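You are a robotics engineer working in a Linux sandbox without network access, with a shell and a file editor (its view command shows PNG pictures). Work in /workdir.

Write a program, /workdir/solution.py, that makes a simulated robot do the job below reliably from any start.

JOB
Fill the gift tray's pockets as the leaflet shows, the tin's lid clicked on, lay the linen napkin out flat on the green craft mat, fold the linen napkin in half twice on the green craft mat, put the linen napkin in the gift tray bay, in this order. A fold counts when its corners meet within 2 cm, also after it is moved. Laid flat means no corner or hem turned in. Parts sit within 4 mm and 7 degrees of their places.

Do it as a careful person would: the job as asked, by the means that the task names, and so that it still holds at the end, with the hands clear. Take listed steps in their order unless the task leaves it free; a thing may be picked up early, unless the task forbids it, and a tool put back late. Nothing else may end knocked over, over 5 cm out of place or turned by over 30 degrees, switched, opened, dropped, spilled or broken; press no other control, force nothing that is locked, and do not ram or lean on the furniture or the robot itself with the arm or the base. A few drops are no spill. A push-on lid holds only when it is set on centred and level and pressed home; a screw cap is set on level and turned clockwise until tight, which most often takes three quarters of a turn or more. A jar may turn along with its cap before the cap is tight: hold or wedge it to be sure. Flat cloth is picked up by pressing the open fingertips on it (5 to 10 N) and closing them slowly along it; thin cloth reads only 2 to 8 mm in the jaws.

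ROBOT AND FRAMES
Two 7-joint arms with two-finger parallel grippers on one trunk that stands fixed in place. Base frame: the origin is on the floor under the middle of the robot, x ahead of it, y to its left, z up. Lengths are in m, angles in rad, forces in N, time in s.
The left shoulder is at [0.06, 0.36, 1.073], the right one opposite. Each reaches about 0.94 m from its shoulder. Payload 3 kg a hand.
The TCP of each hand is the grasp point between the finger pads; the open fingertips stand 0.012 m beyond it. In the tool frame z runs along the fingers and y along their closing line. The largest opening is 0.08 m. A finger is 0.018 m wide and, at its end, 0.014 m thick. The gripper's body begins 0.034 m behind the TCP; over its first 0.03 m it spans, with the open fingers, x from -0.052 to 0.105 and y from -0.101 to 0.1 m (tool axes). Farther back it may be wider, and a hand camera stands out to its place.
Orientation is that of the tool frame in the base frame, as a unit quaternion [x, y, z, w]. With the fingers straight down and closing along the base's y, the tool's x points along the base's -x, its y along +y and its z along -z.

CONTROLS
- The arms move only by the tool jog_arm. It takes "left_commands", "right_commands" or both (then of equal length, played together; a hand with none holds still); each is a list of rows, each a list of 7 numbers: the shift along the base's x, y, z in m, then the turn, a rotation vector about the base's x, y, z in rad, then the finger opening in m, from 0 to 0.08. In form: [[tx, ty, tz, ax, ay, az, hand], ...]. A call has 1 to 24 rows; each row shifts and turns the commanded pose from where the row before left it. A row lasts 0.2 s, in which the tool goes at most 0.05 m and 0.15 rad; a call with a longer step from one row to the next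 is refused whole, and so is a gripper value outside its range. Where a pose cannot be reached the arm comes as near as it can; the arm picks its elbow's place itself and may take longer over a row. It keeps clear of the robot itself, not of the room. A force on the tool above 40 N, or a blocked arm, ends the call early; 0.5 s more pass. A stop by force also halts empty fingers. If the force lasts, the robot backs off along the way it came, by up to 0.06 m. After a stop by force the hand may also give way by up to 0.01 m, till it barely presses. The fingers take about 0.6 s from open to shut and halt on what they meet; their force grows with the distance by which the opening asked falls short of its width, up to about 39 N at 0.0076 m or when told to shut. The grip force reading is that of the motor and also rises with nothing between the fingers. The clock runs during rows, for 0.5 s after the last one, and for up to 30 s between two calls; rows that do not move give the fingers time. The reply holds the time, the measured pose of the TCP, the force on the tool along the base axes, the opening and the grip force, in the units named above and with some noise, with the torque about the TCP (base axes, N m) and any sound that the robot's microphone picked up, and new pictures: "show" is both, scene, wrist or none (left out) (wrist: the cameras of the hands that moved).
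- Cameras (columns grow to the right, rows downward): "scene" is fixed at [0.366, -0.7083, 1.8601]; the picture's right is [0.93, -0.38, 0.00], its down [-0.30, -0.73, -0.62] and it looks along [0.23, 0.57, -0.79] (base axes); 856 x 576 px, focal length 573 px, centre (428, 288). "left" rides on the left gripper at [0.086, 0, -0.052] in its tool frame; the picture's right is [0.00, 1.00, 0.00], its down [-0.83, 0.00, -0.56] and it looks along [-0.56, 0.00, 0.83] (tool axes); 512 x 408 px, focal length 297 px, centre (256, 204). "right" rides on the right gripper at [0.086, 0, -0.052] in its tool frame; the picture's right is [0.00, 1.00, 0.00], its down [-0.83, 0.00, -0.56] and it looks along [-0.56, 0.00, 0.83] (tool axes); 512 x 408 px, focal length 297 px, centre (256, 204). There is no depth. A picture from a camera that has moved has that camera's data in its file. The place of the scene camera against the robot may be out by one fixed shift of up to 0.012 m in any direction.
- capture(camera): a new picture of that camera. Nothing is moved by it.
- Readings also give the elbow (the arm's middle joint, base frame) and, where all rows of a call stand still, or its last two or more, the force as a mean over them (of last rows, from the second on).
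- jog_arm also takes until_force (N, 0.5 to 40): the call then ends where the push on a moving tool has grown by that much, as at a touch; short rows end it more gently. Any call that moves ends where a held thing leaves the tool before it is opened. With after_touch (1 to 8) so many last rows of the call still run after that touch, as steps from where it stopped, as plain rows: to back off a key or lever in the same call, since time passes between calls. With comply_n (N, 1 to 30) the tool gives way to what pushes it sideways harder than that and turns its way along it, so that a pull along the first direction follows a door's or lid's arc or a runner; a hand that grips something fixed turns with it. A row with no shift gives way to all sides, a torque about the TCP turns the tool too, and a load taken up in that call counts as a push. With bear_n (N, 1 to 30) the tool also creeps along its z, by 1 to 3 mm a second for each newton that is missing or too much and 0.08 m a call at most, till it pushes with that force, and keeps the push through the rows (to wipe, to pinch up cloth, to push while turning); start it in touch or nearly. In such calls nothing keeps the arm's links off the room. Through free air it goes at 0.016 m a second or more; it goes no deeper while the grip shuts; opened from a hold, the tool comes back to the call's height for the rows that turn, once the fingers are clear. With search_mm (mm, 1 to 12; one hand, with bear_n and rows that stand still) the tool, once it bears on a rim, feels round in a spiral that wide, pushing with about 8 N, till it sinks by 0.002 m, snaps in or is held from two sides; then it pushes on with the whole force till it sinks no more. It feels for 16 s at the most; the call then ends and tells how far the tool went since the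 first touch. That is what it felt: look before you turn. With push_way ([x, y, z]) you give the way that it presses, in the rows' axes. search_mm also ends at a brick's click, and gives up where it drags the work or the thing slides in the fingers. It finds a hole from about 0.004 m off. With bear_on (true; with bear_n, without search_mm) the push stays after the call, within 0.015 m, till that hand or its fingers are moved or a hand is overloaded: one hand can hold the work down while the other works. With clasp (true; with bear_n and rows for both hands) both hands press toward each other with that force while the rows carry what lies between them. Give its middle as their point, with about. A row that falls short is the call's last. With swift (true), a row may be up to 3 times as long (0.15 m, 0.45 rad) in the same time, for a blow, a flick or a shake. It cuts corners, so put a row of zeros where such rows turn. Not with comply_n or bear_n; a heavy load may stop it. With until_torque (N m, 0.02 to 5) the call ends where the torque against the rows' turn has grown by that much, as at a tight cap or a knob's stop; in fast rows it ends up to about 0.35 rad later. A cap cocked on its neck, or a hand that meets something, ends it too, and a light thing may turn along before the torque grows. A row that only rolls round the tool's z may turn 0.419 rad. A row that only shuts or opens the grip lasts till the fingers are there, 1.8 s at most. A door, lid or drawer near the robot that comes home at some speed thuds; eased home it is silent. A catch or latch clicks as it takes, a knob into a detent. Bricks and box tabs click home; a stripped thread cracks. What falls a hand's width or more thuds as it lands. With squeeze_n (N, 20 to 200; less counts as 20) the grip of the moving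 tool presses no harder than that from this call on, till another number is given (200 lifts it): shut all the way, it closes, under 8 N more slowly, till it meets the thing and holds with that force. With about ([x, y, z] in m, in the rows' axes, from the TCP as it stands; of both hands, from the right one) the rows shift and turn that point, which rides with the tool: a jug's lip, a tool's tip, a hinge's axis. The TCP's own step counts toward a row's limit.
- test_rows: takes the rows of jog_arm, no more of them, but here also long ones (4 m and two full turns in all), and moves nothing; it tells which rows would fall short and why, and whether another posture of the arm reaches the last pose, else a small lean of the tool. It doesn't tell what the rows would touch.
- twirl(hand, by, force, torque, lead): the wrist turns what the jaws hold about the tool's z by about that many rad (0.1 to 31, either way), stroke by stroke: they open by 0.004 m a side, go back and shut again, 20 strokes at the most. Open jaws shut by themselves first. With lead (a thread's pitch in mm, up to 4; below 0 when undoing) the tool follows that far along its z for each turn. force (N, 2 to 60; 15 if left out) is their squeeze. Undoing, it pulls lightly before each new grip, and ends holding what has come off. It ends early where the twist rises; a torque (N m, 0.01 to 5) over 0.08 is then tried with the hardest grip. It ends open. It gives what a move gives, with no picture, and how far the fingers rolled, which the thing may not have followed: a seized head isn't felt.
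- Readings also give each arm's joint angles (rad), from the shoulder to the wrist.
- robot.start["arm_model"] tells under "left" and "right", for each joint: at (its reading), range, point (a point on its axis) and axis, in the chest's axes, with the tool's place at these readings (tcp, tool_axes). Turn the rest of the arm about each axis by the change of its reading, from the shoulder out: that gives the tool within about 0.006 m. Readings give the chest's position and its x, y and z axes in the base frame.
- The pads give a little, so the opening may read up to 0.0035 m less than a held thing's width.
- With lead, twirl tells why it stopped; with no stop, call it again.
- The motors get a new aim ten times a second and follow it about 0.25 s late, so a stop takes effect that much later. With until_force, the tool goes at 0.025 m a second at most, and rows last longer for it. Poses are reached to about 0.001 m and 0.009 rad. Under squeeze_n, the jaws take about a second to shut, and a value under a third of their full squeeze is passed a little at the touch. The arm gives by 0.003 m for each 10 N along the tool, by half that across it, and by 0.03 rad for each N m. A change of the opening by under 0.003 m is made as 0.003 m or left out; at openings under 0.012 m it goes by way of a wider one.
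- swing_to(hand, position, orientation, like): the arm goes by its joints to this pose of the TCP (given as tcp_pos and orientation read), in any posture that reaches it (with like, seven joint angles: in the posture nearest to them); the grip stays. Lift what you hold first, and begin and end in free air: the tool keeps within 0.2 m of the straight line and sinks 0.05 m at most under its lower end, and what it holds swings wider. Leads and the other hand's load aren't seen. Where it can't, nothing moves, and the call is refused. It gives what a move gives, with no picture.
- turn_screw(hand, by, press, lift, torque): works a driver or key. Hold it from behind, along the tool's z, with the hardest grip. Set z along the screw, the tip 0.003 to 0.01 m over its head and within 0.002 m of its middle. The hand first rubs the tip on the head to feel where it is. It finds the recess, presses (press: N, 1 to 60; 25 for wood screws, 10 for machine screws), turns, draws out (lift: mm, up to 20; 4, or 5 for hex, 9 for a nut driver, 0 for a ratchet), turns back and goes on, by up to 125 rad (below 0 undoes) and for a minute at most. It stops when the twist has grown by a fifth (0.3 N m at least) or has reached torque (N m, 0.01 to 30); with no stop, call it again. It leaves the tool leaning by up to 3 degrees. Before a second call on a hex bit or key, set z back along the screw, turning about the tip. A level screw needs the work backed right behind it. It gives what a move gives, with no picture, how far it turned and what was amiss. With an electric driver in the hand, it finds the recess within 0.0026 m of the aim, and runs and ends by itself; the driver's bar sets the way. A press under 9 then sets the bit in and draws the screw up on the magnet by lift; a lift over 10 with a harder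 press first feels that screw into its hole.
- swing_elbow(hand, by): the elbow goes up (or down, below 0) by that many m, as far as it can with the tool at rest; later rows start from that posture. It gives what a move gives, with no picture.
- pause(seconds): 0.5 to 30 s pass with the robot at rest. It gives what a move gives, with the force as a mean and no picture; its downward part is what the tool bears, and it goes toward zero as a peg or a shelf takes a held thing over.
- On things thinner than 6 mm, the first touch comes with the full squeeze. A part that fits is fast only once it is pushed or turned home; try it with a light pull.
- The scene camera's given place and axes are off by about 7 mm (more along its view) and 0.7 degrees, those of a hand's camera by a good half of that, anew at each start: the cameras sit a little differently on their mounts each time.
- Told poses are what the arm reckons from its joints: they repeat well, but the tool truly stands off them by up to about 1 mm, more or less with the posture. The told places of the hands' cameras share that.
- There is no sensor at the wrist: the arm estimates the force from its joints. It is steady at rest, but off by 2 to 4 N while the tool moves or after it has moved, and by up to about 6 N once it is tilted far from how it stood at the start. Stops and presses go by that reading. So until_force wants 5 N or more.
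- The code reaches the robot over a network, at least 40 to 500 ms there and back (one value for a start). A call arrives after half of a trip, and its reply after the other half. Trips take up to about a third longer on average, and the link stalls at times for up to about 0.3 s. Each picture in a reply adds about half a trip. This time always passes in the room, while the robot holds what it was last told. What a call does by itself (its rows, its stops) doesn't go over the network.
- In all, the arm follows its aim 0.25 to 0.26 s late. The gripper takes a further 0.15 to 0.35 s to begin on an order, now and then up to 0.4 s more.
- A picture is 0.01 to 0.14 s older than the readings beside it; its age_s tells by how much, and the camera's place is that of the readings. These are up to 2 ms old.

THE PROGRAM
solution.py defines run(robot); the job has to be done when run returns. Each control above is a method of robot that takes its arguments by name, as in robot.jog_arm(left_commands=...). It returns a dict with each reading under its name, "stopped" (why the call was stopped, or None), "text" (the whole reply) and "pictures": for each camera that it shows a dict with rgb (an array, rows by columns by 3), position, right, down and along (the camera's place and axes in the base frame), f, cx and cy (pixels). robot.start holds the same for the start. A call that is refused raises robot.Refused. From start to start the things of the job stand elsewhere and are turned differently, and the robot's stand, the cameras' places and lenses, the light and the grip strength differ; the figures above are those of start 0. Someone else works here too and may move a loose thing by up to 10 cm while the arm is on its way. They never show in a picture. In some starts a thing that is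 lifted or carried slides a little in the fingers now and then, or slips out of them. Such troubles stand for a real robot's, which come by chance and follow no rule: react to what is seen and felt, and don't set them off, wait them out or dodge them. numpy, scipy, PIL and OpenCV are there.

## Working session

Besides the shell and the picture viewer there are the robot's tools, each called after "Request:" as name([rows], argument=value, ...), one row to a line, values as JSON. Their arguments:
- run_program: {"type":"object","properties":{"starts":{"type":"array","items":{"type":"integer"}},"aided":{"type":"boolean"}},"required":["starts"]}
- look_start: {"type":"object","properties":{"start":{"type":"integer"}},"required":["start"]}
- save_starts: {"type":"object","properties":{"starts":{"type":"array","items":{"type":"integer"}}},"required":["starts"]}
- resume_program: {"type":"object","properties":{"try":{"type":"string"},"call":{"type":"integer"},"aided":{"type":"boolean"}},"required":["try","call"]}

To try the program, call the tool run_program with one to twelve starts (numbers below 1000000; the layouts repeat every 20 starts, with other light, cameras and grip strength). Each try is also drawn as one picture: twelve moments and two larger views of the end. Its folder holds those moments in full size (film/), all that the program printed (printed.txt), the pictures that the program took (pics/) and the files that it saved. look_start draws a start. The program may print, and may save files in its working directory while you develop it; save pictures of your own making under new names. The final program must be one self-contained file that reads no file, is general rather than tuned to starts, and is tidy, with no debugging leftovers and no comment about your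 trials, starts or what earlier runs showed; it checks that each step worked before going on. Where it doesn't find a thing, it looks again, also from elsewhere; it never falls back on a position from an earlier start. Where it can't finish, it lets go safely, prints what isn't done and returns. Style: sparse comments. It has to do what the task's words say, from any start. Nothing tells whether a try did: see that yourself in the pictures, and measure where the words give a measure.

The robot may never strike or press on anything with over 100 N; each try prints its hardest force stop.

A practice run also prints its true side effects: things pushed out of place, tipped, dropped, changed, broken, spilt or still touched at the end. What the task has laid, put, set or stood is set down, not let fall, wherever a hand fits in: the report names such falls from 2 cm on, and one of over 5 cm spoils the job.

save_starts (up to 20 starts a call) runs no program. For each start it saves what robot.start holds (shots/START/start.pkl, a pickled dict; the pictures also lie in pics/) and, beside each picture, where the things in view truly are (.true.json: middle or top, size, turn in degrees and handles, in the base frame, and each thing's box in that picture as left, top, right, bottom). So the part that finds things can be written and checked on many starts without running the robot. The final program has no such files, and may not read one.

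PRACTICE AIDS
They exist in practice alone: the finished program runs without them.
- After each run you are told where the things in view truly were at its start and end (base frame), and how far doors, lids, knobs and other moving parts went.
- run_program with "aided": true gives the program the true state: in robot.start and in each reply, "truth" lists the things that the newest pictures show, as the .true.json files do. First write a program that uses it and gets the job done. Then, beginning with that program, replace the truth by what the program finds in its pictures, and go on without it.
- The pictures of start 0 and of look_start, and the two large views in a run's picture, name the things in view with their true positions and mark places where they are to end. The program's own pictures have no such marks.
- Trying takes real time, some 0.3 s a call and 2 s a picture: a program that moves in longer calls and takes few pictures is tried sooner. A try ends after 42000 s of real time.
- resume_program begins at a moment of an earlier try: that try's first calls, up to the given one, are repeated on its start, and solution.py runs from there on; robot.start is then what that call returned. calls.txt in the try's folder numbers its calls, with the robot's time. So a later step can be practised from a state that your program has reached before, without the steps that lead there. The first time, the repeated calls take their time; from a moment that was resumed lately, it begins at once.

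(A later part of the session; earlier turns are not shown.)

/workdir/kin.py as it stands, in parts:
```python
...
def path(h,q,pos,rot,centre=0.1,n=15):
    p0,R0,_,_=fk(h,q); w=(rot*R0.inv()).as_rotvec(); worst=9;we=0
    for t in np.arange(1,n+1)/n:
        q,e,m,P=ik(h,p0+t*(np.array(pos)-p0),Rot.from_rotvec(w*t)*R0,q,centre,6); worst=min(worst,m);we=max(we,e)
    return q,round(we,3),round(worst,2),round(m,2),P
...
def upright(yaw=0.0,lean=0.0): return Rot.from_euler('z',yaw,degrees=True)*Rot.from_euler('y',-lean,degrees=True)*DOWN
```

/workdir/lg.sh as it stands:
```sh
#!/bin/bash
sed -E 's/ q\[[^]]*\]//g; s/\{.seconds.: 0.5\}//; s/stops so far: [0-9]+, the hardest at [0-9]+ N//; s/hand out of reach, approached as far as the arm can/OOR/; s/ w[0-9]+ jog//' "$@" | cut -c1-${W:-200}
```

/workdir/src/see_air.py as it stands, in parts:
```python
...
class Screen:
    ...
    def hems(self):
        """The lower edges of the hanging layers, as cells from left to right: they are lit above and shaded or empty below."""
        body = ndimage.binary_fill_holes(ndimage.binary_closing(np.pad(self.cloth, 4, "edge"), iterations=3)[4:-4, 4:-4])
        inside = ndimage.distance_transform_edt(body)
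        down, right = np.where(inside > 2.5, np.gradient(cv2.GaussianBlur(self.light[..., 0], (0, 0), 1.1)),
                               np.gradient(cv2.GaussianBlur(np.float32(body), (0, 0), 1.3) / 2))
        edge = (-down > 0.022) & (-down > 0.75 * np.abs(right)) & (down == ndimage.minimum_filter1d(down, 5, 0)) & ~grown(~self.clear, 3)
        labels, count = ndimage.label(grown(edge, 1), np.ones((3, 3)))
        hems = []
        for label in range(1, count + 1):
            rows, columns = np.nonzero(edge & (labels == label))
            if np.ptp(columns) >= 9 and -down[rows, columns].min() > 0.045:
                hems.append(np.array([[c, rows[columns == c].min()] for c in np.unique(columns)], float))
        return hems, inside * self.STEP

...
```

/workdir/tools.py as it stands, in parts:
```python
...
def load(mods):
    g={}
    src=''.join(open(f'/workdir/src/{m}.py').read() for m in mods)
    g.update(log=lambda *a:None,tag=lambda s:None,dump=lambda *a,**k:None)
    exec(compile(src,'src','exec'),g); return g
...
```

View /workdir/v/a.png

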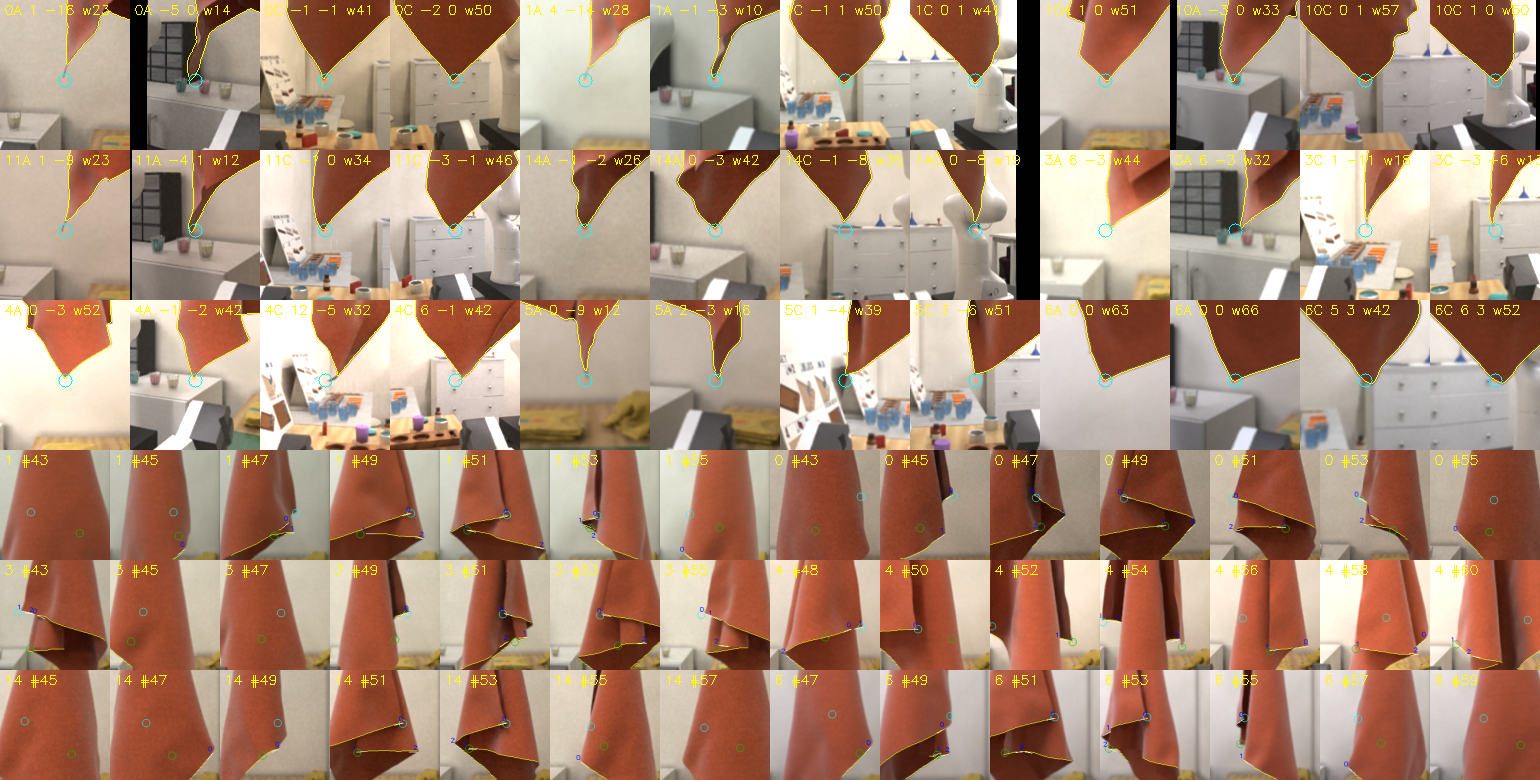

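```bash
cd /workdir; sed -i 's/ndimage.label(grown(edge, 1), np.ones((3, 3)))/ndimage.label(grown(edge, 2))/' src/see_air.py; cat src/tray.py; cat src/x20.py; cat kin.py; cat mock.py | head -60
```

```text
# ---------------------------------------------------------------- filling the tray

CRUISE = 0.815
SEATS = {TIN: (None, RIM, FLOOR), CUP: (None, RIM, FLOOR), MATCHBOX: (None, RIM, FLOOR), VIAL: (None, RIM, FLOOR),
         LID: (TIN, FLOOR + 0.04, FLOOR + 0.03), CANDLE: (CUP, FLOOR + 0.034, FLOOR + 0.004)}


def clearance(points, pos, rot, opening):
    """How far the tops of standing things are from the gripper's fingers and body."""
    x, y, z = rot.inv().apply(points - pos).T
    y = np.abs(y)
    boxes = [(np.abs(x) - 0.011, y - opening / 2 - 0.014 - 0.3 * np.clip(0.005 - z, 0, 0.04), z - TIPS),
             (np.abs(x) - 0.036, y - 0.101, z + 0.034), (np.abs(x - 0.0265) - 0.0785, y - 0.05, z + 0.034)]
    return min((norm(np.maximum(b, 0), axis=0) + np.minimum(np.max(b, axis=0), 0)).min() for b in map(np.array, boxes))


class Packer:
    """The right hand's work on the tray."""

    def __init__(self, rig):
        self.rig, self.rim, self.wood = rig, None, None
        self.loose, self.seated, self.clutter = {}, {}, np.zeros((0, 3))

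    @property
    def tray(self):
        return Frame(self.rim[:2], self.rim[5], TRAY)

    # ------------------------------------------------------------ looking

    def view_at(self, hand, pos, yaw, lean=None):
        rig = self.rig
        while lean is not None and not 0.24 < stretch(hand, pos, upright(yaw, lean)) < 0.68:
            pos = pos + at(heading(radial(hand, pos)), 0) * (0.01 if stretch(hand, pos, upright(yaw, lean)) < 0.4 else -0.01)
        rig.travel(*rig.route(hand, pos, yaw, lean))
        return rig.look(hand)

    def view_down(self, hand, xy, height):
        lean = np.radians(-25)
        return self.view_at(hand, viewpoint(at(xy, BENCH + height), 0.0, lean), 0.0, lean)

    def find_tray(self):
        before = [] if self.rim is None else [(self.rim[:2], 0.45)]
        for xy, height in before + [((0.48, -0.18), 0.54), ((0.5, 0.05), 0.54), ((0.5, -0.42), 0.54), ((0.6, -0.1), 0.45)]:
            view = self.view_down("right", xy, height)
            rim = locate_tray(view)
            if rim is not None:
                self.rim = rim
                return view
        raise Trouble("the tray was not found")

    def calibrate(self, hand, views, slack):
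        """Finds how the camera really sits on the hand, from views of the tray from several sides."""
        x, share = fit(POCKETS, views, self.rim, slack, (12, 8, 5, 3, 2, 2), np.zeros(6))
        log("calibrated", hand, x, share)  #DBG
        if share < 0.7:
            raise Trouble(f"the {hand} camera's views of the tray do not agree")
        self.rig.mount[hand] = x[6:]
        return x[:6]

    def prepare(self):
        rig = self.rig
        rig.go("left", [0.45, 0.5, 1.05])
        views = [self.find_tray()]
        for x, turn in ((0.08, 1.4), (0.03, 0.0), (0.0, -1.1)):
            xy = self.tray.world([x, ROW])
            views.append(self.view_at("right", at(xy, 0.9), radial("right", xy) + turn))
        overviews = self.overviews()
        self.rim = self.calibrate("right", views + overviews, LEVEL)
        self.take_stock(overviews)
        rig.travel(*rig.route("right", at(self.tray.world([0.03, -0.4]), 0.95), 0.0))
        xy = self.tray.world([0.05, 0.03])
        self.calibrate("left", [self.view_at("left", at(xy, 0.92), radial("left", xy) + turn) for turn in (0.8, -0.9)]
                       + [self.view_down("left", self.tray.world([0, 0.1]), 0.42)], np.zeros(6))
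        rig.travel(*rig.route("left", at(self.tray.world([0.1, 0.55]), 1.1), 0.0))

    def overviews(self):
        return [self.view_down("right", self.tray.world(xy), 0.36) for xy in ([0.09, -0.17], [0.0, -0.3])]

    def take_stock(self, views):
        """Notes where the loose parts stand and what else could be in the hand's way."""
        tray, view = self.tray, views[0]
        chart = Chart(tray.world([0.03, -0.26]), 0.09, 0.004)
        self.wood = np.median(tints(chart.draw(view, view.light, BENCH)).reshape(-1, 3), 0)
        self.loose = {}
        for part in sorted(set(PARTS) - set(self.seated), key=(LID, TIN, CANDLE, MATCHBOX, CUP, VIAL).index):
            pose = part.locate(views, self.wood, Frame(tray.world([0.04, -0.2]), tray.yaw, (0.22, 0.24)), self.others(part).values())
            dbg_part("stock", part, pose)  #DBG
            if pose is not None:
                self.loose[part] = pose
        chart, points = Chart(tray.world([0.08, -0.25]), 0.36, 0.01), []
        for view in views:
            tint = tints(chart.draw(view, view.light, BENCH + 0.03)) - self.wood
            red_or_blue = (tint[..., 0] > 0.36) | ((tint[..., 0] < -0.3) & (tint[..., 1] < -0.38))
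            xy = chart.xy[ndimage.binary_opening(red_or_blue & (chart.draw(view, view.clear, BENCH + 0.03) > 0.99))]
            points += [at(p, BENCH + 0.06) for p in xy if not tray.holds(p) and all(norm(p - o[:2]) > 0.05 for o in self.loose.values())]
        strip = np.array([[at(tray.world([x, y]), BENCH) for y in np.arange(-0.3, -0.09, 0.01)] for x in np.arange(0.15, 0.36, 0.005)])
        bench = views[0].sample(wooden(views[0], self.wood), views[0].project(strip)).mean(1)
        edge = strip[np.flatnonzero(np.r_[1, bench] > 0.4).max().clip(0, len(strip) - 1), 0]
        log("leaflet", edge, "clutter", len(points))  #DBG
        points += [edge + at(np.array([0.5 * z, y]) @ tray.axes, z) for y in np.arange(-0.12, 0.32, 0.02) for z in np.arange(0.02, 0.2, 0.02)]
        self.clutter = np.array(points)

    def others(self, part):
        return {p: pose for p, pose in (self.loose | self.seated).items() if p is not part}

    def follow_tray(self, view):
        """Takes up a small shift of the tray; tells whether it is still there."""
        contours = [c for c, part in zip(POCKETS, (None, MATCHBOX, VIAL, TIN, CUP)) if part not in self.seated]
        rim, share = fit(contours, [view], self.rim, [0.002, 0.002, 0, 0, 0, 0.01], (6, 4, 2))
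        log("tray", (rim[:6] - self.rim) * 1000, share)  #DBG
        return share > 0.35

    # ------------------------------------------------------------ moves

    def move(self, *stations, **options):
        stopped = self.rig.travel(*stations, **options)
        if stopped:
            raise Trouble(f"a move ended early: {stopped}")

    def strain(self, pos, yaw, lean, opening, obstacles):
        """How unsuitable a pose of the hand is."""
        rot = upright(yaw, lean)
        reach = [stretch("right", at(pos, z), rot) for z in (pos[2], 0.86)]
        if wrist_room("right", pos, yaw) < 0.25 or min(reach) < 0.188 or max(reach) > 0.692:
            return 1e4
        return ((max(0.018 - clearance(obstacles, pos, rot, opening), 0) / 0.005) ** 2 + (max(0.25 - min(reach), 0) / 0.03) ** 2
                + ((yaw - radial("right", pos)) / 1.6) ** 2 + (lean / 0.25) ** 2)

    def plan(self, part, pose, goal):
        """The hand's height over the part's foot, its lean, its yaws at both places and the width that it grips."""
        obstacles = np.vstack([self.clutter] + [placed(o, p.outline(p.height)) for p, o in self.others(part).items()])
        rim = [at(self.tray.world(TRAY * s), RIM) for t in np.linspace(-1, 1, 25) for s in ((t, -1), (1, t), (-1, t))]
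        yaws = np.radians(np.arange(-180, 271, 15 if part.round else 90))
        options = []
        for lean in np.radians([0, -10, 10, -20, 20, -28]):
            above = part.clear + TIPS * np.cos(lean) + 0.009 * abs(np.sin(lean))
            for side in (0,) if part.round else (0, 1):
                width, chosen = 2 * part.half[1 - side], []
                for place, gap, near in ((pose, 0.02, np.vstack([obstacles, rim])), (goal, 0.008, obstacles)):
                    turns = yaws if part.round else yaws[side::2] + wrap(place[5], np.pi)
                    chosen.append(min((self.strain(place[:3] + UP * above, yaw, lean, width + gap, near), yaw) for yaw in turns))
                options.append((chosen[0][0] + chosen[1][0] + side, above, lean, chosen[0][1], chosen[1][1], width))
        log("plan", part.name, np.array(min(options)))  #DBG
        if min(options)[0] >= 1e4:
            raise Trouble(f"the {part.name} is out of reach")
        return min(options)[1:]

    def carry(self, pos, yaw, lean, grip=None):
        """Goes over the standing things, swinging wide of the shoulder."""
        rig = self.rig
        start, yaw0 = rig.pos("right"), rig.yaw("right")
        tilt = (upright(yaw0, lean).inv() * rig.rot("right")).as_rotvec()
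        stations = []
        for t in np.arange(1, 7) / 6:
            place, turn = start + t * (pos - start), yaw0 + t * (yaw - yaw0)
            rot = upright(turn, lean) * Rot.from_rotvec(tilt * (1 - t))
            while t < 1 and stretch("right", place, rot) < 0.22:
                place = place + at(heading(radial("right", place)), 0) * 0.01
            stations.append({"right": (place, rot, grip)})
        self.move(*stations, pace=0.035)

    def in_hand(self, part, view, near):
        """The part's pose in the hand's own axes, as the view shows it."""
        pos, rot = self.rig.pos("right"), self.rig.rot("right")
        pose, share = part.fit([view], pose_of(pos + rot.apply(near[0]), rot * near[1]), LOOSE, (16, 10, 5, 3, 3))
        log("in hand", part.name, share, np.degrees(pose[3:6]))  #DBG
        dbg_part("hand", part, pose)  #DBG
        if share < 0.45:
            raise Trouble(f"the {part.name} is not between the fingers")
        return self.to_hand(pose)

    def to_hand(self, pose):
        back = self.rig.rot("right").inv()
        return back.apply(pose[:3] - self.rig.pos("right")), back * attitude(pose)

    def goal(self, part):
        base, _, floor = SEATS[part]
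        xy = self.tray.world(part.pocket) if base is None else self.seated[base][:2]
        return np.r_[xy, floor, 0, 0, self.rim[5] + SQUARE]

    def take(self, part):
        rig, known = self.rig, self.loose[part]
        above, lean, yaw, yaw_there, width = self.plan(part, known, self.goal(part))
        self.carry(at(known, max(CRUISE + 0.03, BENCH + above + 0.07)), yaw, lean, min(width + 0.022, OPEN))
        pose, share = part.fit([rig.look("right")], known, LEVEL, (14, 8, 4, 2))
        log("refind", part.name, share)  #DBG
        dbg_part("near", part, pose)  #DBG
        if share < 0.6:
            raise Trouble(f"the {part.name} has moved")
        rot = upright(yaw + pose[5] - known[5], lean)
        self.move({"right": (at(pose, BENCH + part.height + 0.025), rot)})
        self.move({"right": (at(pose, BENCH + above),)}, until_force=9)
        if abs(self.in_hand(part, rig.look("right"), self.to_hand(pose))[0][1]) > 0.005:
            raise Trouble(f"the {part.name} has moved")
        self.move({"right": (None, None, 0.0)}, squeeze_n=part.squeeze)
        if abs(rig.width("right") - width) > 0.005:
            raise Trouble(f"the {part.name} was not gripped")
        foot, turn = self.to_hand(pose)
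        held = foot * [1, 0, 1], turn
        shown = self.in_hand(part, rig.look("right"), held)
        self.move({"right": (at(pose, CRUISE + above),)}, pace=0.025)
        self.carry(at(self.goal(part), CRUISE + above), yaw_there, lean)
        return held, shown

    def slid(self, part, view, held, shown):
        """The hold as it is now: the one that was taken, changed by what the view shows to have changed."""
        now = self.in_hand(part, view, shown)
        middle = UP * part.height / 2
        shift, turn = now[0] + now[1].apply(middle) - shown[0] - shown[1].apply(middle), now[1] * shown[1].inv()
        log("slid", shift * 1000, np.degrees(turn.as_rotvec()))  #DBG
        shift = shift if norm(shift) > 0.0012 else np.zeros(3)
        turned = turn * held[1] if turn.magnitude() > 0.03 else held[1]
        return held[0] + held[1].apply(middle) + shift - turned.apply(middle), turned

    def aim(self, part, held, z):
        """The hand's pose that has the held part upright over its place, with its foot at z."""
        rot, goal = self.rig.rot("right"), self.goal(part)
        pose = pose_of(np.zeros(3), rot * held[1])
        rot = Rot.from_rotvec([0, 0, 0 if part.round else wrap(goal[5] - pose[5], np.pi)]) * Rot.from_rotvec(at(-pose[3:5], 0)) * rot
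        return at(goal, z) - rot.apply(held[0]), rot

    def put(self, part, taken, shown):
        rig, (_, mouth, floor) = self.rig, SEATS[part]
        for z in (mouth + 0.006, mouth + 0.003):
            view = rig.look("right")
            self.follow_tray(view)
            held = self.slid(part, view, taken, shown)
            self.move({"right": self.aim(part, held, z)}, pace=0.02)
        rig.travel({"right": (rig.aim["right"][0] - UP * (z - floor + 0.006),)}, pace=0.004, until_force=12)
        log("landed", rig.pos("right") + rig.rot("right").apply(held[0]), self.goal(part)[:3])  #DBG
        rig.look("right"); dbg_part("set", part, self.goal(part))  #DBG
        if part is LID:
            rig.travel({"right": (rig.pos("right") - UP * 0.02,)}, pace=0.002, until_force=25)
            log("pressed", rig.pos("right") + rig.rot("right").apply(held[0]))  #DBG
            rig.look("right"); dbg_part("set", part, self.goal(part))  #DBG
        rig.go("right", grip=min(rig.width("right") + 0.012, OPEN))
        self.move({"right": (at(rig.pos("right"), 0.87),)}, pace=0.025)
        view = rig.look("right")
        pose, share = part.fit([view], self.goal(part), [0.003, 0.003, 0, 0, 0, 0.1])
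        log("seated", part.name, share, (pose - self.goal(part)) * 1000)  #DBG
        dbg_part("seated", part, pose)  #DBG
        self.follow_tray(view)
        self.seated[part] = pose
        del self.loose[part]
        if part is LID:
            rig.travel({"right": (at(pose, 0.815), upright(rig.yaw("right")), 0.0)})
            rig.travel({"right": (at(pose, 0.79),)}, pace=0.002, until_force=32); rig.look("right"); dbg_part("set", part, self.goal(part))  #DBG
            rig.travel({"right": (at(pose, 0.86),)})

    def fill(self):
        rig = self.rig
        for part in PARTS:
            for _ in range(4):
                tag(part.name)  #DBG
                try:
                    if part not in self.loose:
                        raise Trouble(f"the {part.name} was not found")
                    self.put(part, *self.take(part))
                    break
                except Trouble as trouble:
                    log("TROUBLE", trouble); print("!", part.name, str(trouble)[-70:-45] if "early" in str(trouble) else trouble, end="; ")  #DBG
                    rig.look("right")  #DBG
                    if rig.grip["right"] == 0 and rig.width("right") > 0.005 and rig.state["right_finger_force"] > 5:
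                        raise
                    rig.go("right", at(rig.pos("right"), 0.88), grip=max(rig.grip["right"], 0.03))
                    rig.go("right", grip=OPEN)
                    self.take_stock(self.overviews())
            else:
                raise Trouble(f"the {part.name} could not be put in its place")
@guarded
def run(robot):
    rig = Rig(robot); packer = Packer(rig); tag('prep'); packer.prepare(); packer.fill(); print('filled')
    tag('end'); packer.view_down('right', packer.tray.world([0, ROW]), 0.22)
import pickle,numpy as np
from scipy.spatial.transform import Rotation as Rot
np.set_printoptions(precision=2,suppress=True,linewidth=200)
S=pickle.load(open('/workdir/shots/0/start.pkl','rb')); MOD=S['arm_model']; CH=np.array([0,0,1.0731])
def fk(h,q):
    m=MOD[h]; R=np.eye(3); t=np.zeros(3); P=[];A=[]
    for p,a,d in zip(m['point'],m['axis'],np.asarray(q)-m['at']):
        p=np.array(p);a=np.array(a)/np.linalg.norm(a); P.append(R@p+t+CH);A.append(R@a)
        r=Rot.from_rotvec(a*d).as_matrix(); t=R@(p-r@p)+t; R=R@r
    return R@np.array(m['tcp'])+t+CH, Rot.from_matrix(R@np.array(m['tool_axes']).T), np.array(P),np.array(A)
def ik(h,pos,rot,q,centre=0.0,n=40):
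    q=np.array(q,float); rg=np.array(MOD[h]['range'])
    for _ in range(n):
        p,R,P,A=fk(h,q); e=np.r_[pos-p,(rot*R.inv()).as_rotvec()*0.3]
        J=np.vstack([np.cross(A,p-P).T,A.T*0.3]); Ji=J.T@np.linalg.inv(J@J.T+1e-4*np.eye(6))
        u=(q-rg.mean(1))/(rg[:,1]-rg[:,0])*2
        dq=Ji@e+(np.eye(7)-Ji@J)@(-centre*u**5); dq*=min(1,0.3/max(np.abs(dq).max(),1e-9))
        q=np.clip(q+dq,rg[:,0]+.02,rg[:,1]-.02)
    p,R,P,A=fk(h,q)
    return q,np.linalg.norm(pos-p)+0.3*(rot*R.inv()).magnitude(),min((q-rg[:,0]).min(),(rg[:,1]-q).min()),P
def path(h,q,pos,rot,centre=0.1,n=15):
    p0,R0,_,_=fk(h,q); w=(rot*R0.inv()).as_rotvec(); worst=9;we=0
    for t in np.arange(1,n+1)/n:
        q,e,m,P=ik(h,p0+t*(np.array(pos)-p0),Rot.from_rotvec(w*t)*R0,q,centre,6); worst=min(worst,m);we=max(we,e)
    return q,round(we,3),round(worst,2),round(m,2),P
DOWN=Rot.from_quat([0,1,0,0])
def upright(yaw=0.0,lean=0.0): return Rot.from_euler('z',yaw,degrees=True)*Rot.from_euler('y',-lean,degrees=True)*DOWN
import sys,os,pickle,json,numpy as np,cv2
from scipy.spatial.transform import Rotation as Rot
class Mock:
    class Refused(Exception): pass
    def __init__(s,k,g):
        s.start=pickle.load(open(f'/workdir/shots/{k}/start.pkl','rb')); s.g=g
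        T={}
        for c in('scene','left','right'):
            for t in json.load(open(f'/workdir/shots/{k}/pics/000_{c}.true.json'))['things']: T[t['name']]=t
        s.T=T; T['linen napkin']['lies_open']=1; s.start['truth']=list(T.values()); s.M=np.array(T['green craft mat']['top'][:2])
        s.st={k:v for k,v in s.start.items() if k not in('pictures','arm_model')}; s.st['text']=''
        s.yaw={h:0.0 for h in('left','right')}; s.shape=None
    def rep(s): return dict(s.st,pictures={},stopped=None)
    def jog_arm(s,**a):
        for h in('left','right'):
            rows=a.get(h+'_commands')
            if rows is None: continue
            assert 1<=len(rows)<=24
            for r in rows:
                m=3 if a.get('swift') else 1
                assert np.linalg.norm(r[:3])<=0.05*m+1e-9 and np.linalg.norm(r[3:6])<=0.15*m+1e-9 and 0<=r[6]<=0.08,r
                p=np.array(s.st[h+'_tcp_pos'])+r[:3]; R=Rot.from_rotvec(r[3:6])*Rot.from_quat(s.st[h+'_orientation'])
                s.st[h+'_tcp_pos']=p.tolist(); s.st[h+'_orientation']=R.as_quat().tolist(); s.st[h+'_grip_width']=max(r[6],0.002)
                y=R.apply([0,1,0]); s.yaw[h]+=s.g['wrap'](np.arctan2(y[1],y[0])-np.pi/2-s.yaw[h])
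                q=list(s.st[h+'_joint angles']); q[6]=(s.yaw[h]-s.g['radial'](h,p))*(1 if h=='left' else -1); s.st[h+'_joint angles']=q
                d=s.g['stretch'](h,p,R)
                if h=='right' and p[2]<0.78: s.last=p[:2]
                if not 0.24<d<0.705 or not -3.64<q[6]<2.07: print('  !',s.g['TAG'][0],h,p.round(3),round(d,3),round(q[6],2))
        W=[np.array(s.st[h+'_tcp_pos'])-0.19*Rot.from_quat(s.st[h+'_orientation']).apply([0,0,1]) for h in('left','right')]
        if np.linalg.norm(W[0]-W[1])<0.248: print('  ! wrists',s.g['TAG'][0],np.linalg.norm(W[0]-W[1]))
        s.st['t']+=0.5+0.2*len(rows or a.get('left_commands')); return s.rep()
    def pause(s,**a): return s.rep()
    def capture(s,camera):
        R=Rot.from_quat(s.st[camera+'_orientation']); pos=np.array(s.st[camera+'_tcp_pos'])+R.apply([0.086,0,-0.052])
        p=dict(position=pos,right=R.apply([0,1,0]),down=R.apply([-0.829,0,-0.559]),along=R.apply([-0.559,0,0.829]),f=297.,cx=256,cy=204,rgb=np.zeros((408,512,3),np.uint8))
        v=s.g['View'](p); xy=v.on_plane(np.stack(np.meshgrid(np.arange(512),np.arange(408)),-1),0.743)[...,:2]
        im=p['rgb']; im[:]=(180,150,110); im[(np.abs(xy-s.M)<[0.265,0.29]).all(-1)]=(60,90,75)
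        poly=s.shape(s); m=np.ones(xy.shape[:2],bool); c=poly.mean(0)
        for a,b in zip(poly,np.roll(poly,-1,0)):
            n=np.array([a[1]-b[1],b[0]-a[0]]); m&=((xy-a)@n)*((c-a)@n)>0
        im[m]=(140,68,48)
        return dict(s.rep(),pictures={camera:p})
def shape(s):
    t=s.g['TAG'][0]; nap=s.g['NAP'][0]; sq=np.array([[0,0],[1,0],[1,1],[0,1.]]); H=s.g['heading']
    def out(p): s.T['linen napkin']['own_corners']=np.c_[p,np.zeros(4)].tolist(); return p
    if t=='': return s.M+[0.02,-0.5]+sq*0.15
    W=nap.place.world
    if t=='o':
        s.n=s.g['ROUND'][0]
        if s.n==1: return s.M+[0.02,-0.5]+sq*0.15
        if s.n==2: return W([[-.07,0],[.28,0],[.28,.3],[.1,.3],[-.07,.2]])
        if s.n==3: return W([[0.03,0.0],[.3,0.0],[.3,.335],[0.03,.335]])
        return out(W(sq*0.335))
    R=lambda a:np.array([H(a),H(a+np.pi/2)])
    if t=='A':
        return np.array(s.st['left_tcp_pos'][:2])-H(1.19)*0.36+sq@R(0.4)*0.15
    if t=='D':
        return np.array(s.st['right_tcp_pos'][:2])+H(0.7)*0.32+sq@R(0.7+np.pi/2)*0.2
    if t=='F1': return out(W(sq*0.335))
    if t=='o1': out(W([[.215,.02],[.215,.02],[.215,.355],[.215,.355]])); return W([.05,.02]+sq*[.165,.335])
```

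```bash
cd /workdir; cat src/see_tray.py; python3 - <<'EOF'
import json,glob
for k in (1,3,6,13):
    T={}
    for f in glob.glob(f'shots/{k}/pics/*.true.json'):
        d=json.load(open(f)); d=d if isinstance(d,list) else d.get('things',d)
        for t in d: T[t['name']]=t
    print(k,[(n,t.get('centre') or t.get('top'),t.get('size')) for n,t in T.items() if 'shirt' in n or 'leaflet' in n or 'glass' in n][:4])
EOF
```

```text
# ---------------------------------------------------------------- seeing the tray and its parts

RIM = 0.768
FLOOR = 0.752
TRAY = np.array([0.113, 0.152])
BAY = np.array([0.0, 0.037])
ROW = -0.1113
DARK, TEAL, PURPLE, RED = np.array([(-1, -1, -1), (-3, 1.5, 1.5), (0, -3, 3), (3, -3, 0)]) / 3
LEVEL = np.array([0.02, 0.02, 0, 0, 0, 0.2])
LOOSE = np.array([0.004, 0.004, 0.004, 0.03, 0.03, 0.05])


def ring(radius, z, xy=(0, 0)):
    return np.array([at(xy + radius * heading(a), z) for a in np.arange(48) * np.pi / 24])


def oblong(half, z, xy=(0, 0)):
    return np.array([at(xy + np.multiply(half, s), z) for s in ((1, 1), (-1, 1), (-1, -1), (1, -1))])


def attitude(pose):
    """A pose is the place of a thing's foot, its tilt about x and y, and its yaw."""
    return Rot.from_rotvec([pose[3], pose[4], 0]) * Rot.from_rotvec([0, 0, pose[5]])


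def pose_of(foot, rot):
    axis = rot.apply(UP)
    tilt = unit(np.cross(UP, axis)) * np.arccos(np.clip(axis[2], -1, 1))
    return np.r_[foot, tilt[:2], (Rot.from_rotvec(-tilt) * rot).as_rotvec()[2]]


def placed(pose, points):
    return attitude(pose).apply(points) + pose[:3]


class Contour:
    """One level ring, or the silhouette of several. Its inside has more of the colour than its outside."""

    def __init__(self, colour, *rings, bevel=0.0, count=48):
        self.colour, self.points = np.float32(colour), np.vstack(rings)
        self.solid, self.bevel, self.count = len(rings) > 1, bevel, count

    def trace(self, view, pose):
        loop = self.points
        if self.solid:
            loop = loop[cv2.convexHull(np.float32(view.project(placed(pose, loop))), returnPoints=False).ravel()]
        loop = np.vstack([loop, loop[:1]])
        path = np.r_[0, np.cumsum(norm(np.diff(loop, axis=0), axis=1))]
        marks = (np.arange(self.count) + 0.5) / self.count * path[-1]
        return [np.stack([np.interp(marks + d, path, c) for c in loop.T], 1) for d in (0, 1e-4)]

    def seek(self, view, pose, span):
        """Points of the contour, its normals there, the edges found along these, and how many points are in view."""
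        points, ahead = self.trace(view, pose)
        pixels = view.project(placed(pose, points))
        along = view.project(placed(pose, ahead)) - pixels
        along /= np.maximum(norm(along, axis=1, keepdims=True), 1e-9)
        normal = along[:, ::-1] * [1, -1]
        outer = view.project(placed(pose, points + 0.01 * (points - self.points.mean(0)))) - pixels
        normal *= np.sign(np.sum(normal * outer, 1, keepdims=True))
        sunk = points + self.bevel * (np.cross(UP, ahead - points) / 1e-4 - 1.25 * UP)
        twin = np.minimum(np.sum((view.project(placed(pose, sunk)) - pixels) * normal, 1, keepdims=True), 0)
        offsets = np.arange(-span, span + 0.1, 0.25)

        def shade(shift):
            places = pixels[:, None] + (offsets + shift)[..., None] * normal[:, None]
            return sum(view.sample(view.light, places + k * along[:, None]) for k in (-1.5, 0, 1.5)) @ self.colour / 3

        step = sum(np.sqrt(np.maximum(shade(shift - 0.7) - shade(shift + 0.7), 0)) for shift in (0, twin)) / 2
        best = np.argmax(step * (1 - 0.15 * (offsets / span) ** 2), axis=1)
        in_view = view.sample(view.clear, pixels[None])[0] > 0.99
        found = in_view & (step[np.arange(self.count), best] > 0.24) & (np.abs(offsets[best]) < span)
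        return points[found], normal[found], (pixels + offsets[best, None] * normal)[found], in_view.sum()


def fit(contours, views, pose, slack, spans=(8, 5, 3, 2), mount=None):
    """Moves the pose, and the camera's mount if one is given, till the contours lie on edges. Also tells the share that does."""
    slack = np.r_[slack, np.repeat([0.003, 0.005], 3) * (mount is not None)]
    first, free = np.r_[pose, np.zeros(6)], np.flatnonzero(slack)
    x = np.r_[pose, np.zeros(6) if mount is None else mount]

    def misses(x):
        if mount is not None:
            for view in views:
                view.correct(x[6:])
        return np.concatenate([np.sum((v.project(placed(x, p)) - edges) * n, 1) for v, p, n, edges, _ in marks if len(p)])

    for span in spans:
        marks = [(view, *contour.seek(view, x, span)) for view in views for contour in contours]
        if sum(len(m[1]) for m in marks) < 10:
            return x, 0.0
        for width in (span / 2, span / 4, 0.5):
            miss = misses(x)
            slopes = np.stack([(misses(x + 1e-3 * slack * (np.arange(12) == i)) - miss) / 1e-3 for i in free], 1)
            weighted = slopes.T / (width ** 2 + miss ** 2)
            x[free] -= slack[free] * np.linalg.solve(weighted @ slopes + np.eye(len(free)), weighted @ miss + (x - first)[free] / slack[free])
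    expected = max(sum(m[4] for m in marks), 0.45 * sum(c.count for c in contours))
    allowed = max(1.0, 0.0006 * views[0].f / norm(views[0].pos - x[:3]))
    return x, float(np.sum(np.abs(misses(x)) < allowed) / expected)


def tints(light):
    return np.stack([light[..., 0] - light[..., 1], light[..., 1] - light[..., 2], light.mean(-1)], -1)


def wooden(view, wood):
    return np.float32(np.all(np.abs(tints(view.light) - wood) < [0.1, 0.11, 0.8], axis=-1))


class Part:
    """Size and looks of a part; heights count from its foot, tints from the bench's wood."""

    def __init__(self, name, half, height, contours, patch, tint, spread, pocket, clear, squeeze=200):
        self.name, self.half, self.height, self.contours = name, np.broadcast_to(half, 2), height, contours
        self.patch, self.tint, self.spread = patch, np.array(tint), np.array(spread)
        self.pocket, self.clear, self.squeeze = np.array([pocket, ROW]), clear, squeeze
        self.round = np.ndim(half) == 0

    def outline(self, z):
        return ring(self.half[0], z)[::3] if self.round else np.vstack([oblong(self.half * [k, 1], z) for k in (1, 0.35)])

    def fit(self, views, pose, slack=LEVEL, spans=(8, 5, 3, 2)):
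        x, share = fit(self.contours, views, pose, np.r_[slack[:5], slack[5] * (not self.round)], spans)
        return x[:6], share

    def likeness(self, view, wood):
        return np.float32(np.exp(-np.sum(((tints(view.light) - wood - self.tint) / self.spread) ** 2, -1))) * view.clear

    def candidates(self, view, wood, zone):
        """The places in the zone where the picture shows most of this part's patch of colour."""
        inner, outer, z = self.patch
        chart = Chart(zone.centre, np.abs(zone.axes).T @ zone.half + 0.05, 0.002)
        radii = chart.step * np.hypot(*np.mgrid[-22:23, -22:23])
        patch, round_it = (inner <= radii) & (radii <= outer), np.abs(radii - max(outer, self.half[0]) - 0.008) < 0.004
        like = chart.draw(view, self.likeness(view, wood), BENCH + z)
        like = like if self.round else ndimage.grey_closing(like, 8)
        score = cv2.filter2D(like, -1, patch / patch.sum() - 0.5 * round_it / round_it.sum())
        score -= 0.4 * cv2.dilate(cv2.blur(like, (4, 4)), np.uint8(round_it))
        score *= cv2.filter2D(chart.draw(view, wooden(view, wood), BENCH + z), -1, round_it / round_it.sum())
        peaks = (score == ndimage.maximum_filter(score, 13)) & (score > 0.03) & zone.holds(chart.xy)
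        return sorted(zip(score[peaks], map(tuple, chart.xy[peaks])), reverse=True)[:5]

    def locate(self, views, wood, zone, taken=()):
        """The pose of the part upright on the bench, or None."""
        best, found = 0.0, None
        for view in views:
            for score, xy in self.candidates(view, wood, zone):
                for yaw in [0.0] if self.round else np.arange(6) * np.pi / 6:
                    pose, share = self.fit([view], [*xy, BENCH, 0, 0, yaw])
                    if share > 0.6 and all(norm(pose[:2] - other[:2]) > 0.02 for other in taken):
                        if len(views) > 1:
                            pose, share = self.fit(views, pose, LEVEL, (3, 2))
                        if share > 0.6 and share + 0.3 * score > best:
                            best, found = share + 0.3 * score, pose
        return found


TIN = Part("tin", 0.026, 0.04, [Contour(TEAL, ring(0.0234, 0.04))],
           (0, 0.022, 0.039), (-0.68, -0.32, -0.25), (0.25, 0.15, 0.7), 0.012, 0.019)
CUP = Part("cup", 0.0265, 0.034, [Contour((0, 0, 1), ring(0.0266, 0.0337)), Contour(DARK, ring(0.0222, 0.033))],
           (0.022, 0.026, 0.034), (-0.12, -0.2, 0.3), (0.14, 0.14, 0.35), 0.0798, 0.0185)
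LID = Part("lid", 0.0285, 0.012, [Contour(TEAL, ring(0.0281, 0), ring(0.0282, 0.0116))],
           (0, 0.027, 0.01), (-0.95, -0.3, -0.27), (0.25, 0.15, 0.7), 0.012, 0.002)
CANDLE = Part("candle", 0.022, 0.05, [Contour(PURPLE, ring(0.0193, 0), ring(0.0221, 0.0457))],
              (0, 0.02, 0.04), (0.12, -0.77, 0), (0.25, 0.3, 0.9), 0.0798, 0.032)
MATCHBOX = Part("matchbox", (0.0265, 0.0075), 0.036, [Contour(RED, oblong((0.0263, 0.0073), 0), oblong((0.0263, 0.0073), 0.0356))],
                (0, 0.02, 0.022), (0.95, -0.12, -0.6), (0.5, 0.25, 0.9), -0.0906, 0.02, 20)
VIAL = Part("vial", 0.0135, 0.062, [Contour((-1, 0, 0), ring(0.0084, 0.047), ring(0.0085, 0.0615), count=36),
                                    Contour((0, -0.5, -0.5), ring(0.013, 0.034), ring(0.0128, 0.04), count=24)],
            (0, 0.008, 0.06), (-0.12, -0.26, -0.95), (0.22, 0.17, 0.45), -0.0477, 0.022)
PARTS = TIN, CUP, LID, CANDLE, MATCHBOX, VIAL
POCKETS = [Contour(DARK, oblong((0.1063, 0.1086), 0, BAY), count=96),
           Contour(DARK, oblong((0.0104, 0.0292), 0, MATCHBOX.pocket), bevel=0.002, count=32),
           Contour(DARK, ring(0.0163, 0, VIAL.pocket), bevel=0.002, count=24),
           Contour(DARK, ring(0.0287, 0, TIN.pocket), bevel=0.002, count=36),
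           Contour(DARK, ring(0.0292, 0, CUP.pocket), bevel=0.002, count=36)]


def locate_tray(view):
    """The pose of the tray's rim, or None."""
    chart = Chart(view.on_plane(view.centre, RIM), 0.5, 0.004)
    seen = chart.draw(view, view.clear, RIM)
    brown = chart.draw(view, np.clip(tints(view.light)[..., 0], 0.15, 0.42) - 0.28, RIM) * seen
    patch, guesses = Chart((0, 0), 0.22, chart.step), []
    for yaw in np.radians(np.arange(-90, 90, 5)):
        box = Frame((0, 0), yaw, TRAY)
        inside, round_it = box.holds(patch.xy), box.holds(patch.xy, -0.02) & ~box.holds(patch.xy)
        score = cv2.filter2D(brown, -1, inside / inside.sum() - round_it / round_it.sum(), borderType=cv2.BORDER_CONSTANT)
        guesses.append((score.max(), *chart.xy.reshape(-1, 2)[score.argmax()], yaw))
    fits = [fit(POCKETS, [view], [x, y, RIM, 0, 0, yaw + turn], LEVEL, (10, 7, 5, 3, 2))
            for _, x, y, yaw in sorted(guesses)[-3:] for turn in (0, np.pi)]
    pose, share = max(fits, key=lambda f: f[1])
    return pose[:6] if share > 0.6 else None
1 [('gift set leaflet', [0.777, -0.363, 0.883], [0.42, 0.145, 0.287])]
3 []
6 [('gift set leaflet', [0.776, -0.31, 0.883], [0.42, 0.145, 0.287]), ('blue flower glass', [0.605, -0.625, 0.77], [0.052, 0.049, 0.06])]
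13 [('gift set leaflet', [0.776, -0.11, 0.883], [0.42, 0.145, 0.287]), ('blue flower glass', [0.575, -0.505, 0.77], [0.052, 0.049, 0.06])]
```

```bash
cd /workdir; for r in runs/033_start2 runs/033_start7; do echo $r; grep -E '^(##|tray|slid|landed|seated [a-z]+ [01]|pressed|TROUBLE)|heard' $r/log.txt | sed -E 's/.*(heard[^.]*).*/\1/' | cut -c1-110 | tr '\n' '|' | sed 's/##/\n##/g; s/  */ /g; s/ 0\. 0\. 0\. / /g'; echo; done; python3 - <<'EOF'
import json,glob
for k in (1,6,13):
    T={}
    for f in glob.glob(f'/workdir/shots/{k}/pics/*.true.json'):
        for t in json.load(open(f))['things']: T[t['name']]=t
    print(k,list(T))
EOF
grep -h -i -o '"name": "[^"]*shirt[^}]*' runs/034_start1/pics.jsonl | tail -2 | cut -c1-300
```

```text
runs/033_start2

## prep|
## tin|tray [-0.0372 -0.0867 0.3934] 0.5984848484848485|slid [ 2.034 0.6086 -1.1091] [-0.6088 0.6917 0.0055]|tray [-0.1738 -0.2047 0.3544] 0.5221238938053098|slid [ 0.511 0.0054 -0.3562] [-0.1088 0.1474 0.0011]|landed [ 0.4275 -0.2926 0.7519] [ 0.4271 -0.2915 0.752 ]|seated tin 1.0 [ 0.989 -0.7728 0. ]|tray [ 0.4327 0.029 -0.5322] 0.7794117647058824|
## cup|tray [ 0.2566 -0.1179 0.0249] 0.6264775413711583|slid [ 0.0461 -0.7177 -1.0913] [ 1.4229 -1.581 0.0087]|tray [-0.0466 -0.1929 1.4322] 0.342789598108747|slid [ 0.1209 -0.2759 0.4742] [ 0.1247 -0.1373 0.0008]|landed [ 0.4952 -0.2905 0.7519] [ 0.4949 -0.2915 0.752 ]|seated cup 0.9375 [0.3804 1.5976 0. ]|tray [ 0.0989 0.3402 -4.1292] 0.5673758865248226|
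## lid|tray [-0.379 0.1416 1.7883] 0.9047619047619048|slid [ 1.6911 -0.0213 -0.5895] [-0.8128 -0.2265 -0.3011]|tray [-0.4693 0.1312 2.0246] 0.9210526315789473|slid [ 1.3213 -0.385 -0.3849] [-0.2426 0.855 -0.0875]|landed [ 0.429 -0.2926 0.7881] [ 0.4281 -0.2923 0.782 ]|pressed [ 0.4296 -0.2921 0.7869]|seated lid 0.625 [ 0.3751 -0.1942 0. ]|tray [-0.7531 0.1143 2.2795] 0.9894736842105263|heard: snap stopped in row 11 (right hand): the force on the tool changed by as much as was asked; the command|
## candle|tray [ 0.2864 -0.1166 1.2118] 0.4093567251461988|slid [ 0.1861 -0.1897 0.7251] [-0.0915 -0.3013 0.0013]|tray [0.3089 0.0634 2.0782] 0.36549707602339176|slid [ 0.5899 -0.0059 0.2594] [ 0.2083 -0.6055 0.0022]|landed [ 0.4957 -0.2898 0.7569] [ 0.4953 -0.2899 0.756 ]|seated candle 0.6666666666666666 [0.3702 0.308 0. ]|tray [0.4862 0.3495 1.4433] 0.43859649122807015|
## matchbox|tray [-0.7346 0.3417 4.7687] 0.5977011494252874|slid [-0.0465 0.613 0.3374] [0.2838 0.1873 0.398 ]|tray [-0.9444 0.6951 7.1587] 0.38011695906432746|slid [1.2333 0.4914 0.124 ] [0.0586 2.8792 0.2488]|landed [ 0.3243 -0.2926 0.7664] [ 0.3245 -0.2916 0.752 ]|seated matchbox 0.4583333333333333 [ 0.1066 0.9403 -3.2972]|tray [-0.4834 0.3889 2.3148] 0.7938144329896907|
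## vial|tray [-0.6173 0.269 4.4059] 0.9074074074074074|slid [-0.4004 -0.4791 0.0708] [ 0.3328 -0.499 0.0637]|tray [-0.933 0.3351 6.438 ] 0.5185185185185185|slid [ 0.3856 -0.8455 -0.186 ] [ 0.9377 -0.8511 0.1786]|landed [ 0.3675 -0.2925 0.7521] [ 0.3674 -0.2915 0.752 ]|seated vial 0.9166666666666666 [-0.4456 -0.7523 0. ]|tray [-0.6424 -0.0762 0.6623] 0.8333333333333334|
## end|
runs/033_start7

## prep|
## tin|tray [-0.1318 -0.091 0.4635] 0.5327868852459017|slid [ 1.4727 1.0327 -0.7482] [-1.1049 0.2436 0.0021]|tray [ 0.0881 -0.2674 -1.1296] 0.45794392523364486|slid [ 1.2565 1.085 -0.2619] [-1.2055 0.244 0.0057]|landed [ 0.4263 -0.1915 0.7647] [ 0.427 -0.1922 0.752 ]|seated tin 0.9791666666666666 [ 0.4776 -0.4013 0. ]|tray [-0.1085 -0.225 1.4024] 0.7364341085271318|
## cup|tray [ 0.0974 -0.4339 3.5745] 0.5555555555555555|slid [ 1.2972 -0.9132 -0.7687] [ 1.532 -0.2552 -0.0046]|tray [ 0.2679 -0.6745 3.8093] 0.30732860520094557|slid [0.7251 0.1002 0.0022] [ 0.1289 0.3071 -0.0027]|landed [ 0.4961 -0.1926 0.7519] [ 0.4948 -0.1922 0.752 ]|seated cup 0.90625 [ 0.4467 -0.5897 0. ]|tray [ 0.1397 -0.1063 -6.9281] 0.4964539007092198|
## lid|tray [ 0.144 -0.1368 -0.1293] 0.7368421052631579|slid [ 0.3717 0.611 -0.6767] [-0.4826 -1.7681 -0.0823]|tray [-0.1634 -0.1931 0.8007] 0.804093567251462|slid [ 0.9331 0.1235 -0.6995] [0.0529 0.1797 0.0084]|heard: snap stopped in row 5 (right hand): the force on the tool changed by as much as was asked; the commande|landed [ 0.4264 -0.1914 0.7831] [ 0.4274 -0.1926 0.782 ]|pressed [ 0.4267 -0.1917 0.7828]|seated lid 0.6666666666666666 [-0.9937 -0.4676 0. ]|tray [-0.5297 0.1299 2.0678] 0.946236559139785|
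## candle|tray [ 0.1343 -0.4144 1.7766] 0.3508771929824561|slid [ 0.107 -0.2423 -0.063 ] [-0.9166 -1.0609 0.0189]|tray [-0.0899 -0.4557 2.6901] 0.29239766081871343|slid [ 0.658 0.1931 -0.2014] [ 0.2467 -0.5499 0.0067]|landed [ 0.4945 -0.1933 0.7569] [ 0.4952 -0.1928 0.756 ]|seated candle 0.6875 [0.009 0.1837 0. ]|tray [ 0.1536 -0.1485 1.2403] 0.36549707602339176|
## matchbox|tray [-0.0809 1.1951 2.509 ] 0.5116959064327485|slid [-0.3136 0.7171 1.3432] [ 0.5332 0.6422 -1.6092]|tray [0.2938 1.6865 3.1765] 0.38011695906432746|slid [ 3.5793 0.5437 -2.8143] [-0.0254 0.1262 -1.0657]|landed [ 0.3247 -0.1922 0.7707] [ 0.3244 -0.1921 0.752 ]|seated matchbox 0.5625 [-1.6296 0.8899 5.0121]|tray [ 1.5028 0.2035 -12.0173] 0.6049382716049383|
## vial|tray [-0.6579 1.1587 9.3107] 0.7076923076923077|slid [-0.1019 -0.4783 0.3498] [ 0.157 -0.3529 0.0004]|tray [-0.423 1.2948 9.6695] 0.3333333333333333|slid [-0.4788 0.6889 1.0105] [-0.7676 0.7353 -0.001 ]|landed [ 0.3666 -0.1918 0.7519] [ 0.3673 -0.1921 0.752 ]|seated vial 0.8166666666666667 [-0.7816 -0.644 0. ]|tray [-0.7114 0.5872 2.1361] 0.6901408450704225|
## end|
1 ['votive cup', 'candle tin', 'sealed scent vial', 'matchbox', 'votive candle', 'tin lid', 'linen napkin', 'green craft mat', 'gift tray bay', 'wooden gift tray', 'gift set leaflet']
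6 ['votive cup', 'candle tin', 'sealed scent vial', 'matchbox', 'votive candle', 'tin lid', 'linen napkin', 'green craft mat', 'gift tray bay', 'wooden gift tray', 'gift set leaflet', 'blue flower glass']
13 ['votive cup', 'candle tin', 'sealed scent vial', 'matchbox', 'votive candle', 'tin lid', 'linen napkin', 'green craft mat', 'gift tray bay', 'gift set leaflet', 'blue flower glass', 'wooden gift tray']
"name": "folded yellow t-shirt", "centre": [0.41, 0.707, 0.75], "size": [0.189, 0.229, 0.021], "yaw": -91.0, "tilt": 0, "foot_top_z": [0.738, 0.762]
"name": "folded yellow t-shirt", "centre": [0.411, 0.715, 0.771], "size": [0.189, 0.229, 0.021], "yaw": -89.0, "tilt": 0, "foot_top_z": [0.761, 0.782]
```

```bash
cd /workdir; grep -h "until_force': 32" runs/033_start*/log.txt | ./lg.sh | cut -c1-220; grep -h -o "heard: [a-z, ]*" runs/0[23]*/log.txt | sed 's/ stopped.*//' | sort | uniq -c; cat > t_kin.py <<'EOF'
from kin import *
def asl(az,p,roll=0): return Rot.from_euler('y',roll,degrees=True)*upright(az+180,-(90+p))
for Sy in (0.12,0.17):
    S=np.array([0.48,Sy]); P=lambda dx,dy,z:np.array([S[0]+dx,S[1]+dy,z])
    def view(mid,turn,z):
        w=np.radians(mid+turn); r=asl(mid+0.4*turn,34); return P(-0.27*np.cos(w),-0.27*np.sin(w),z)-r.apply([0.086,0,-0.052]),r
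    seqs={'right':[(np.array([0.4,-0.3,1.0]),upright(17)),(P(0,-0.36,1.1),upright(-60,-20)),view(107,0,1.15),view(107,-23,1.1),view(107,23,1.1),view(107,0,1.25),(P(0.05,-0.05,1.05),asl(132,34)),(P(0,0,1.2),asl(85,34)),(P(0,0,1.05),asl(85,34)),(P(0,-0.11,1.33),asl(110,-50)),(P(0,0,1.44),asl(105,-30)),(P(0,0,1.44),asl(80,-30)),(P(0,-0.11,1.33),asl(110,-50)),(P(0,-0.24,1.3),asl(110,-50)),view(107,0,1.2),(P(0,-0.04,1.14),asl(125,34)),(P(0,-0.12,1.2),asl(120,-70))],
    'left':[(np.array([0.7,0.0,0.9]),upright(-30,10)),(P(0.1,-0.05,1.15),upright(30,0)),(P(0,0,1.51),asl(-90,-30)),(P(0,0,1.51),asl(-115,-30)),(P(0,0,1.51),asl(-65,-30)),(P(0,0.11,1.33),asl(-90,-50)),(P(0,0.24,1.3),asl(-90,-50)),view(-90,0,1.07),view(-90,-23,1.04),view(-90,23,1.04),(P(0,0,1.0),asl(-60,34)),(P(0,0,1.0),asl(-125,34)),(P(0,0.11,1.33),asl(-90,-50,30)),(P(0,0,1.41),upright(90)),(P(0,0,1.41),upright(-20))]}
    for h,seq in seqs.items():
        q=np.array(MOD[h]['at']); out=[]
        for p,r in seq:
            q,e,w,m,_=path(h,q,p,r); out.append(f'{e}/{w}')
        print(Sy,h,*out)
EOF
python3 t_kin.py
```

```text
79 t92.8 {'until_force': 32} R [0.5282, -0.1926, 0.8071] F[0.0, -1.6, 4.0] g0.0 33.3N stopped in row 12 (right hand): the force on the tool changed by as much as was asked; the commanded pose now lies
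81 t103.7 {'until_force': 32} R [0.4279, -0.2923, 0.8076] F[-0.5, 0.2, 4.9] g0.0 26.2N heard: snap stopped in row 11 (right hand): the force on the tool changed by as much as was asked; the commanded 
79 t128.8 {'until_force': 32} R [0.4262, -0.1928, 0.8068] F[-0.2, -0.1, 4.6] g0.0 25.7N stopped in row 12 (right hand): the force on the tool changed by as much as was asked; the commanded pose now li
79 t104.5 {'until_force': 32} R [0.5778, -0.2415, 0.807] F[-0.4, 0.4, 3.0] g0.0 28.6N stopped in row 13 (right hand): the force on the tool changed by as much as was asked; the commanded pose now lies
      4 heard: snap
0.12 right 0.0/0.24 0.0/0.29 0.0/0.78 0.0/0.57 0.0/0.62 0.0/0.78 0.0/0.69 0.0/0.68 0.0/0.7 0.0/0.28 0.0/0.27 0.0/0.07 0.0/0.11 0.0/0.63 0.0/0.88 0.0/0.86 0.0/0.59
0.12 left 0.0/0.64 0.0/1.04 0.0/0.18 0.0/0.2 0.005/0.02 0.0/0.07 0.0/0.71 0.0/0.62 0.0/0.7 0.0/0.37 0.0/0.34 0.0/0.44 0.0/0.26 0.0/0.27 0.0/0.66
0.17 right 0.0/0.24 0.0/0.29 0.0/0.8 0.0/0.63 0.0/0.68 0.0/0.72 0.0/0.63 0.0/0.68 0.0/0.67 0.0/0.31 0.0/0.22 0.004/0.02 0.0/0.06 0.0/0.56 0.0/0.5 0.0/0.45 0.0/0.55
0.17 left 0.0/0.64 0.0/1.1 0.0/0.23 0.0/0.25 0.0/0.06 0.0/0.11 0.0/0.76 0.0/0.7 0.0/0.76 0.0/0.44 0.0/0.36 0.0/0.42 0.0/0.31 0.0/0.32 0.0/0.72
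```

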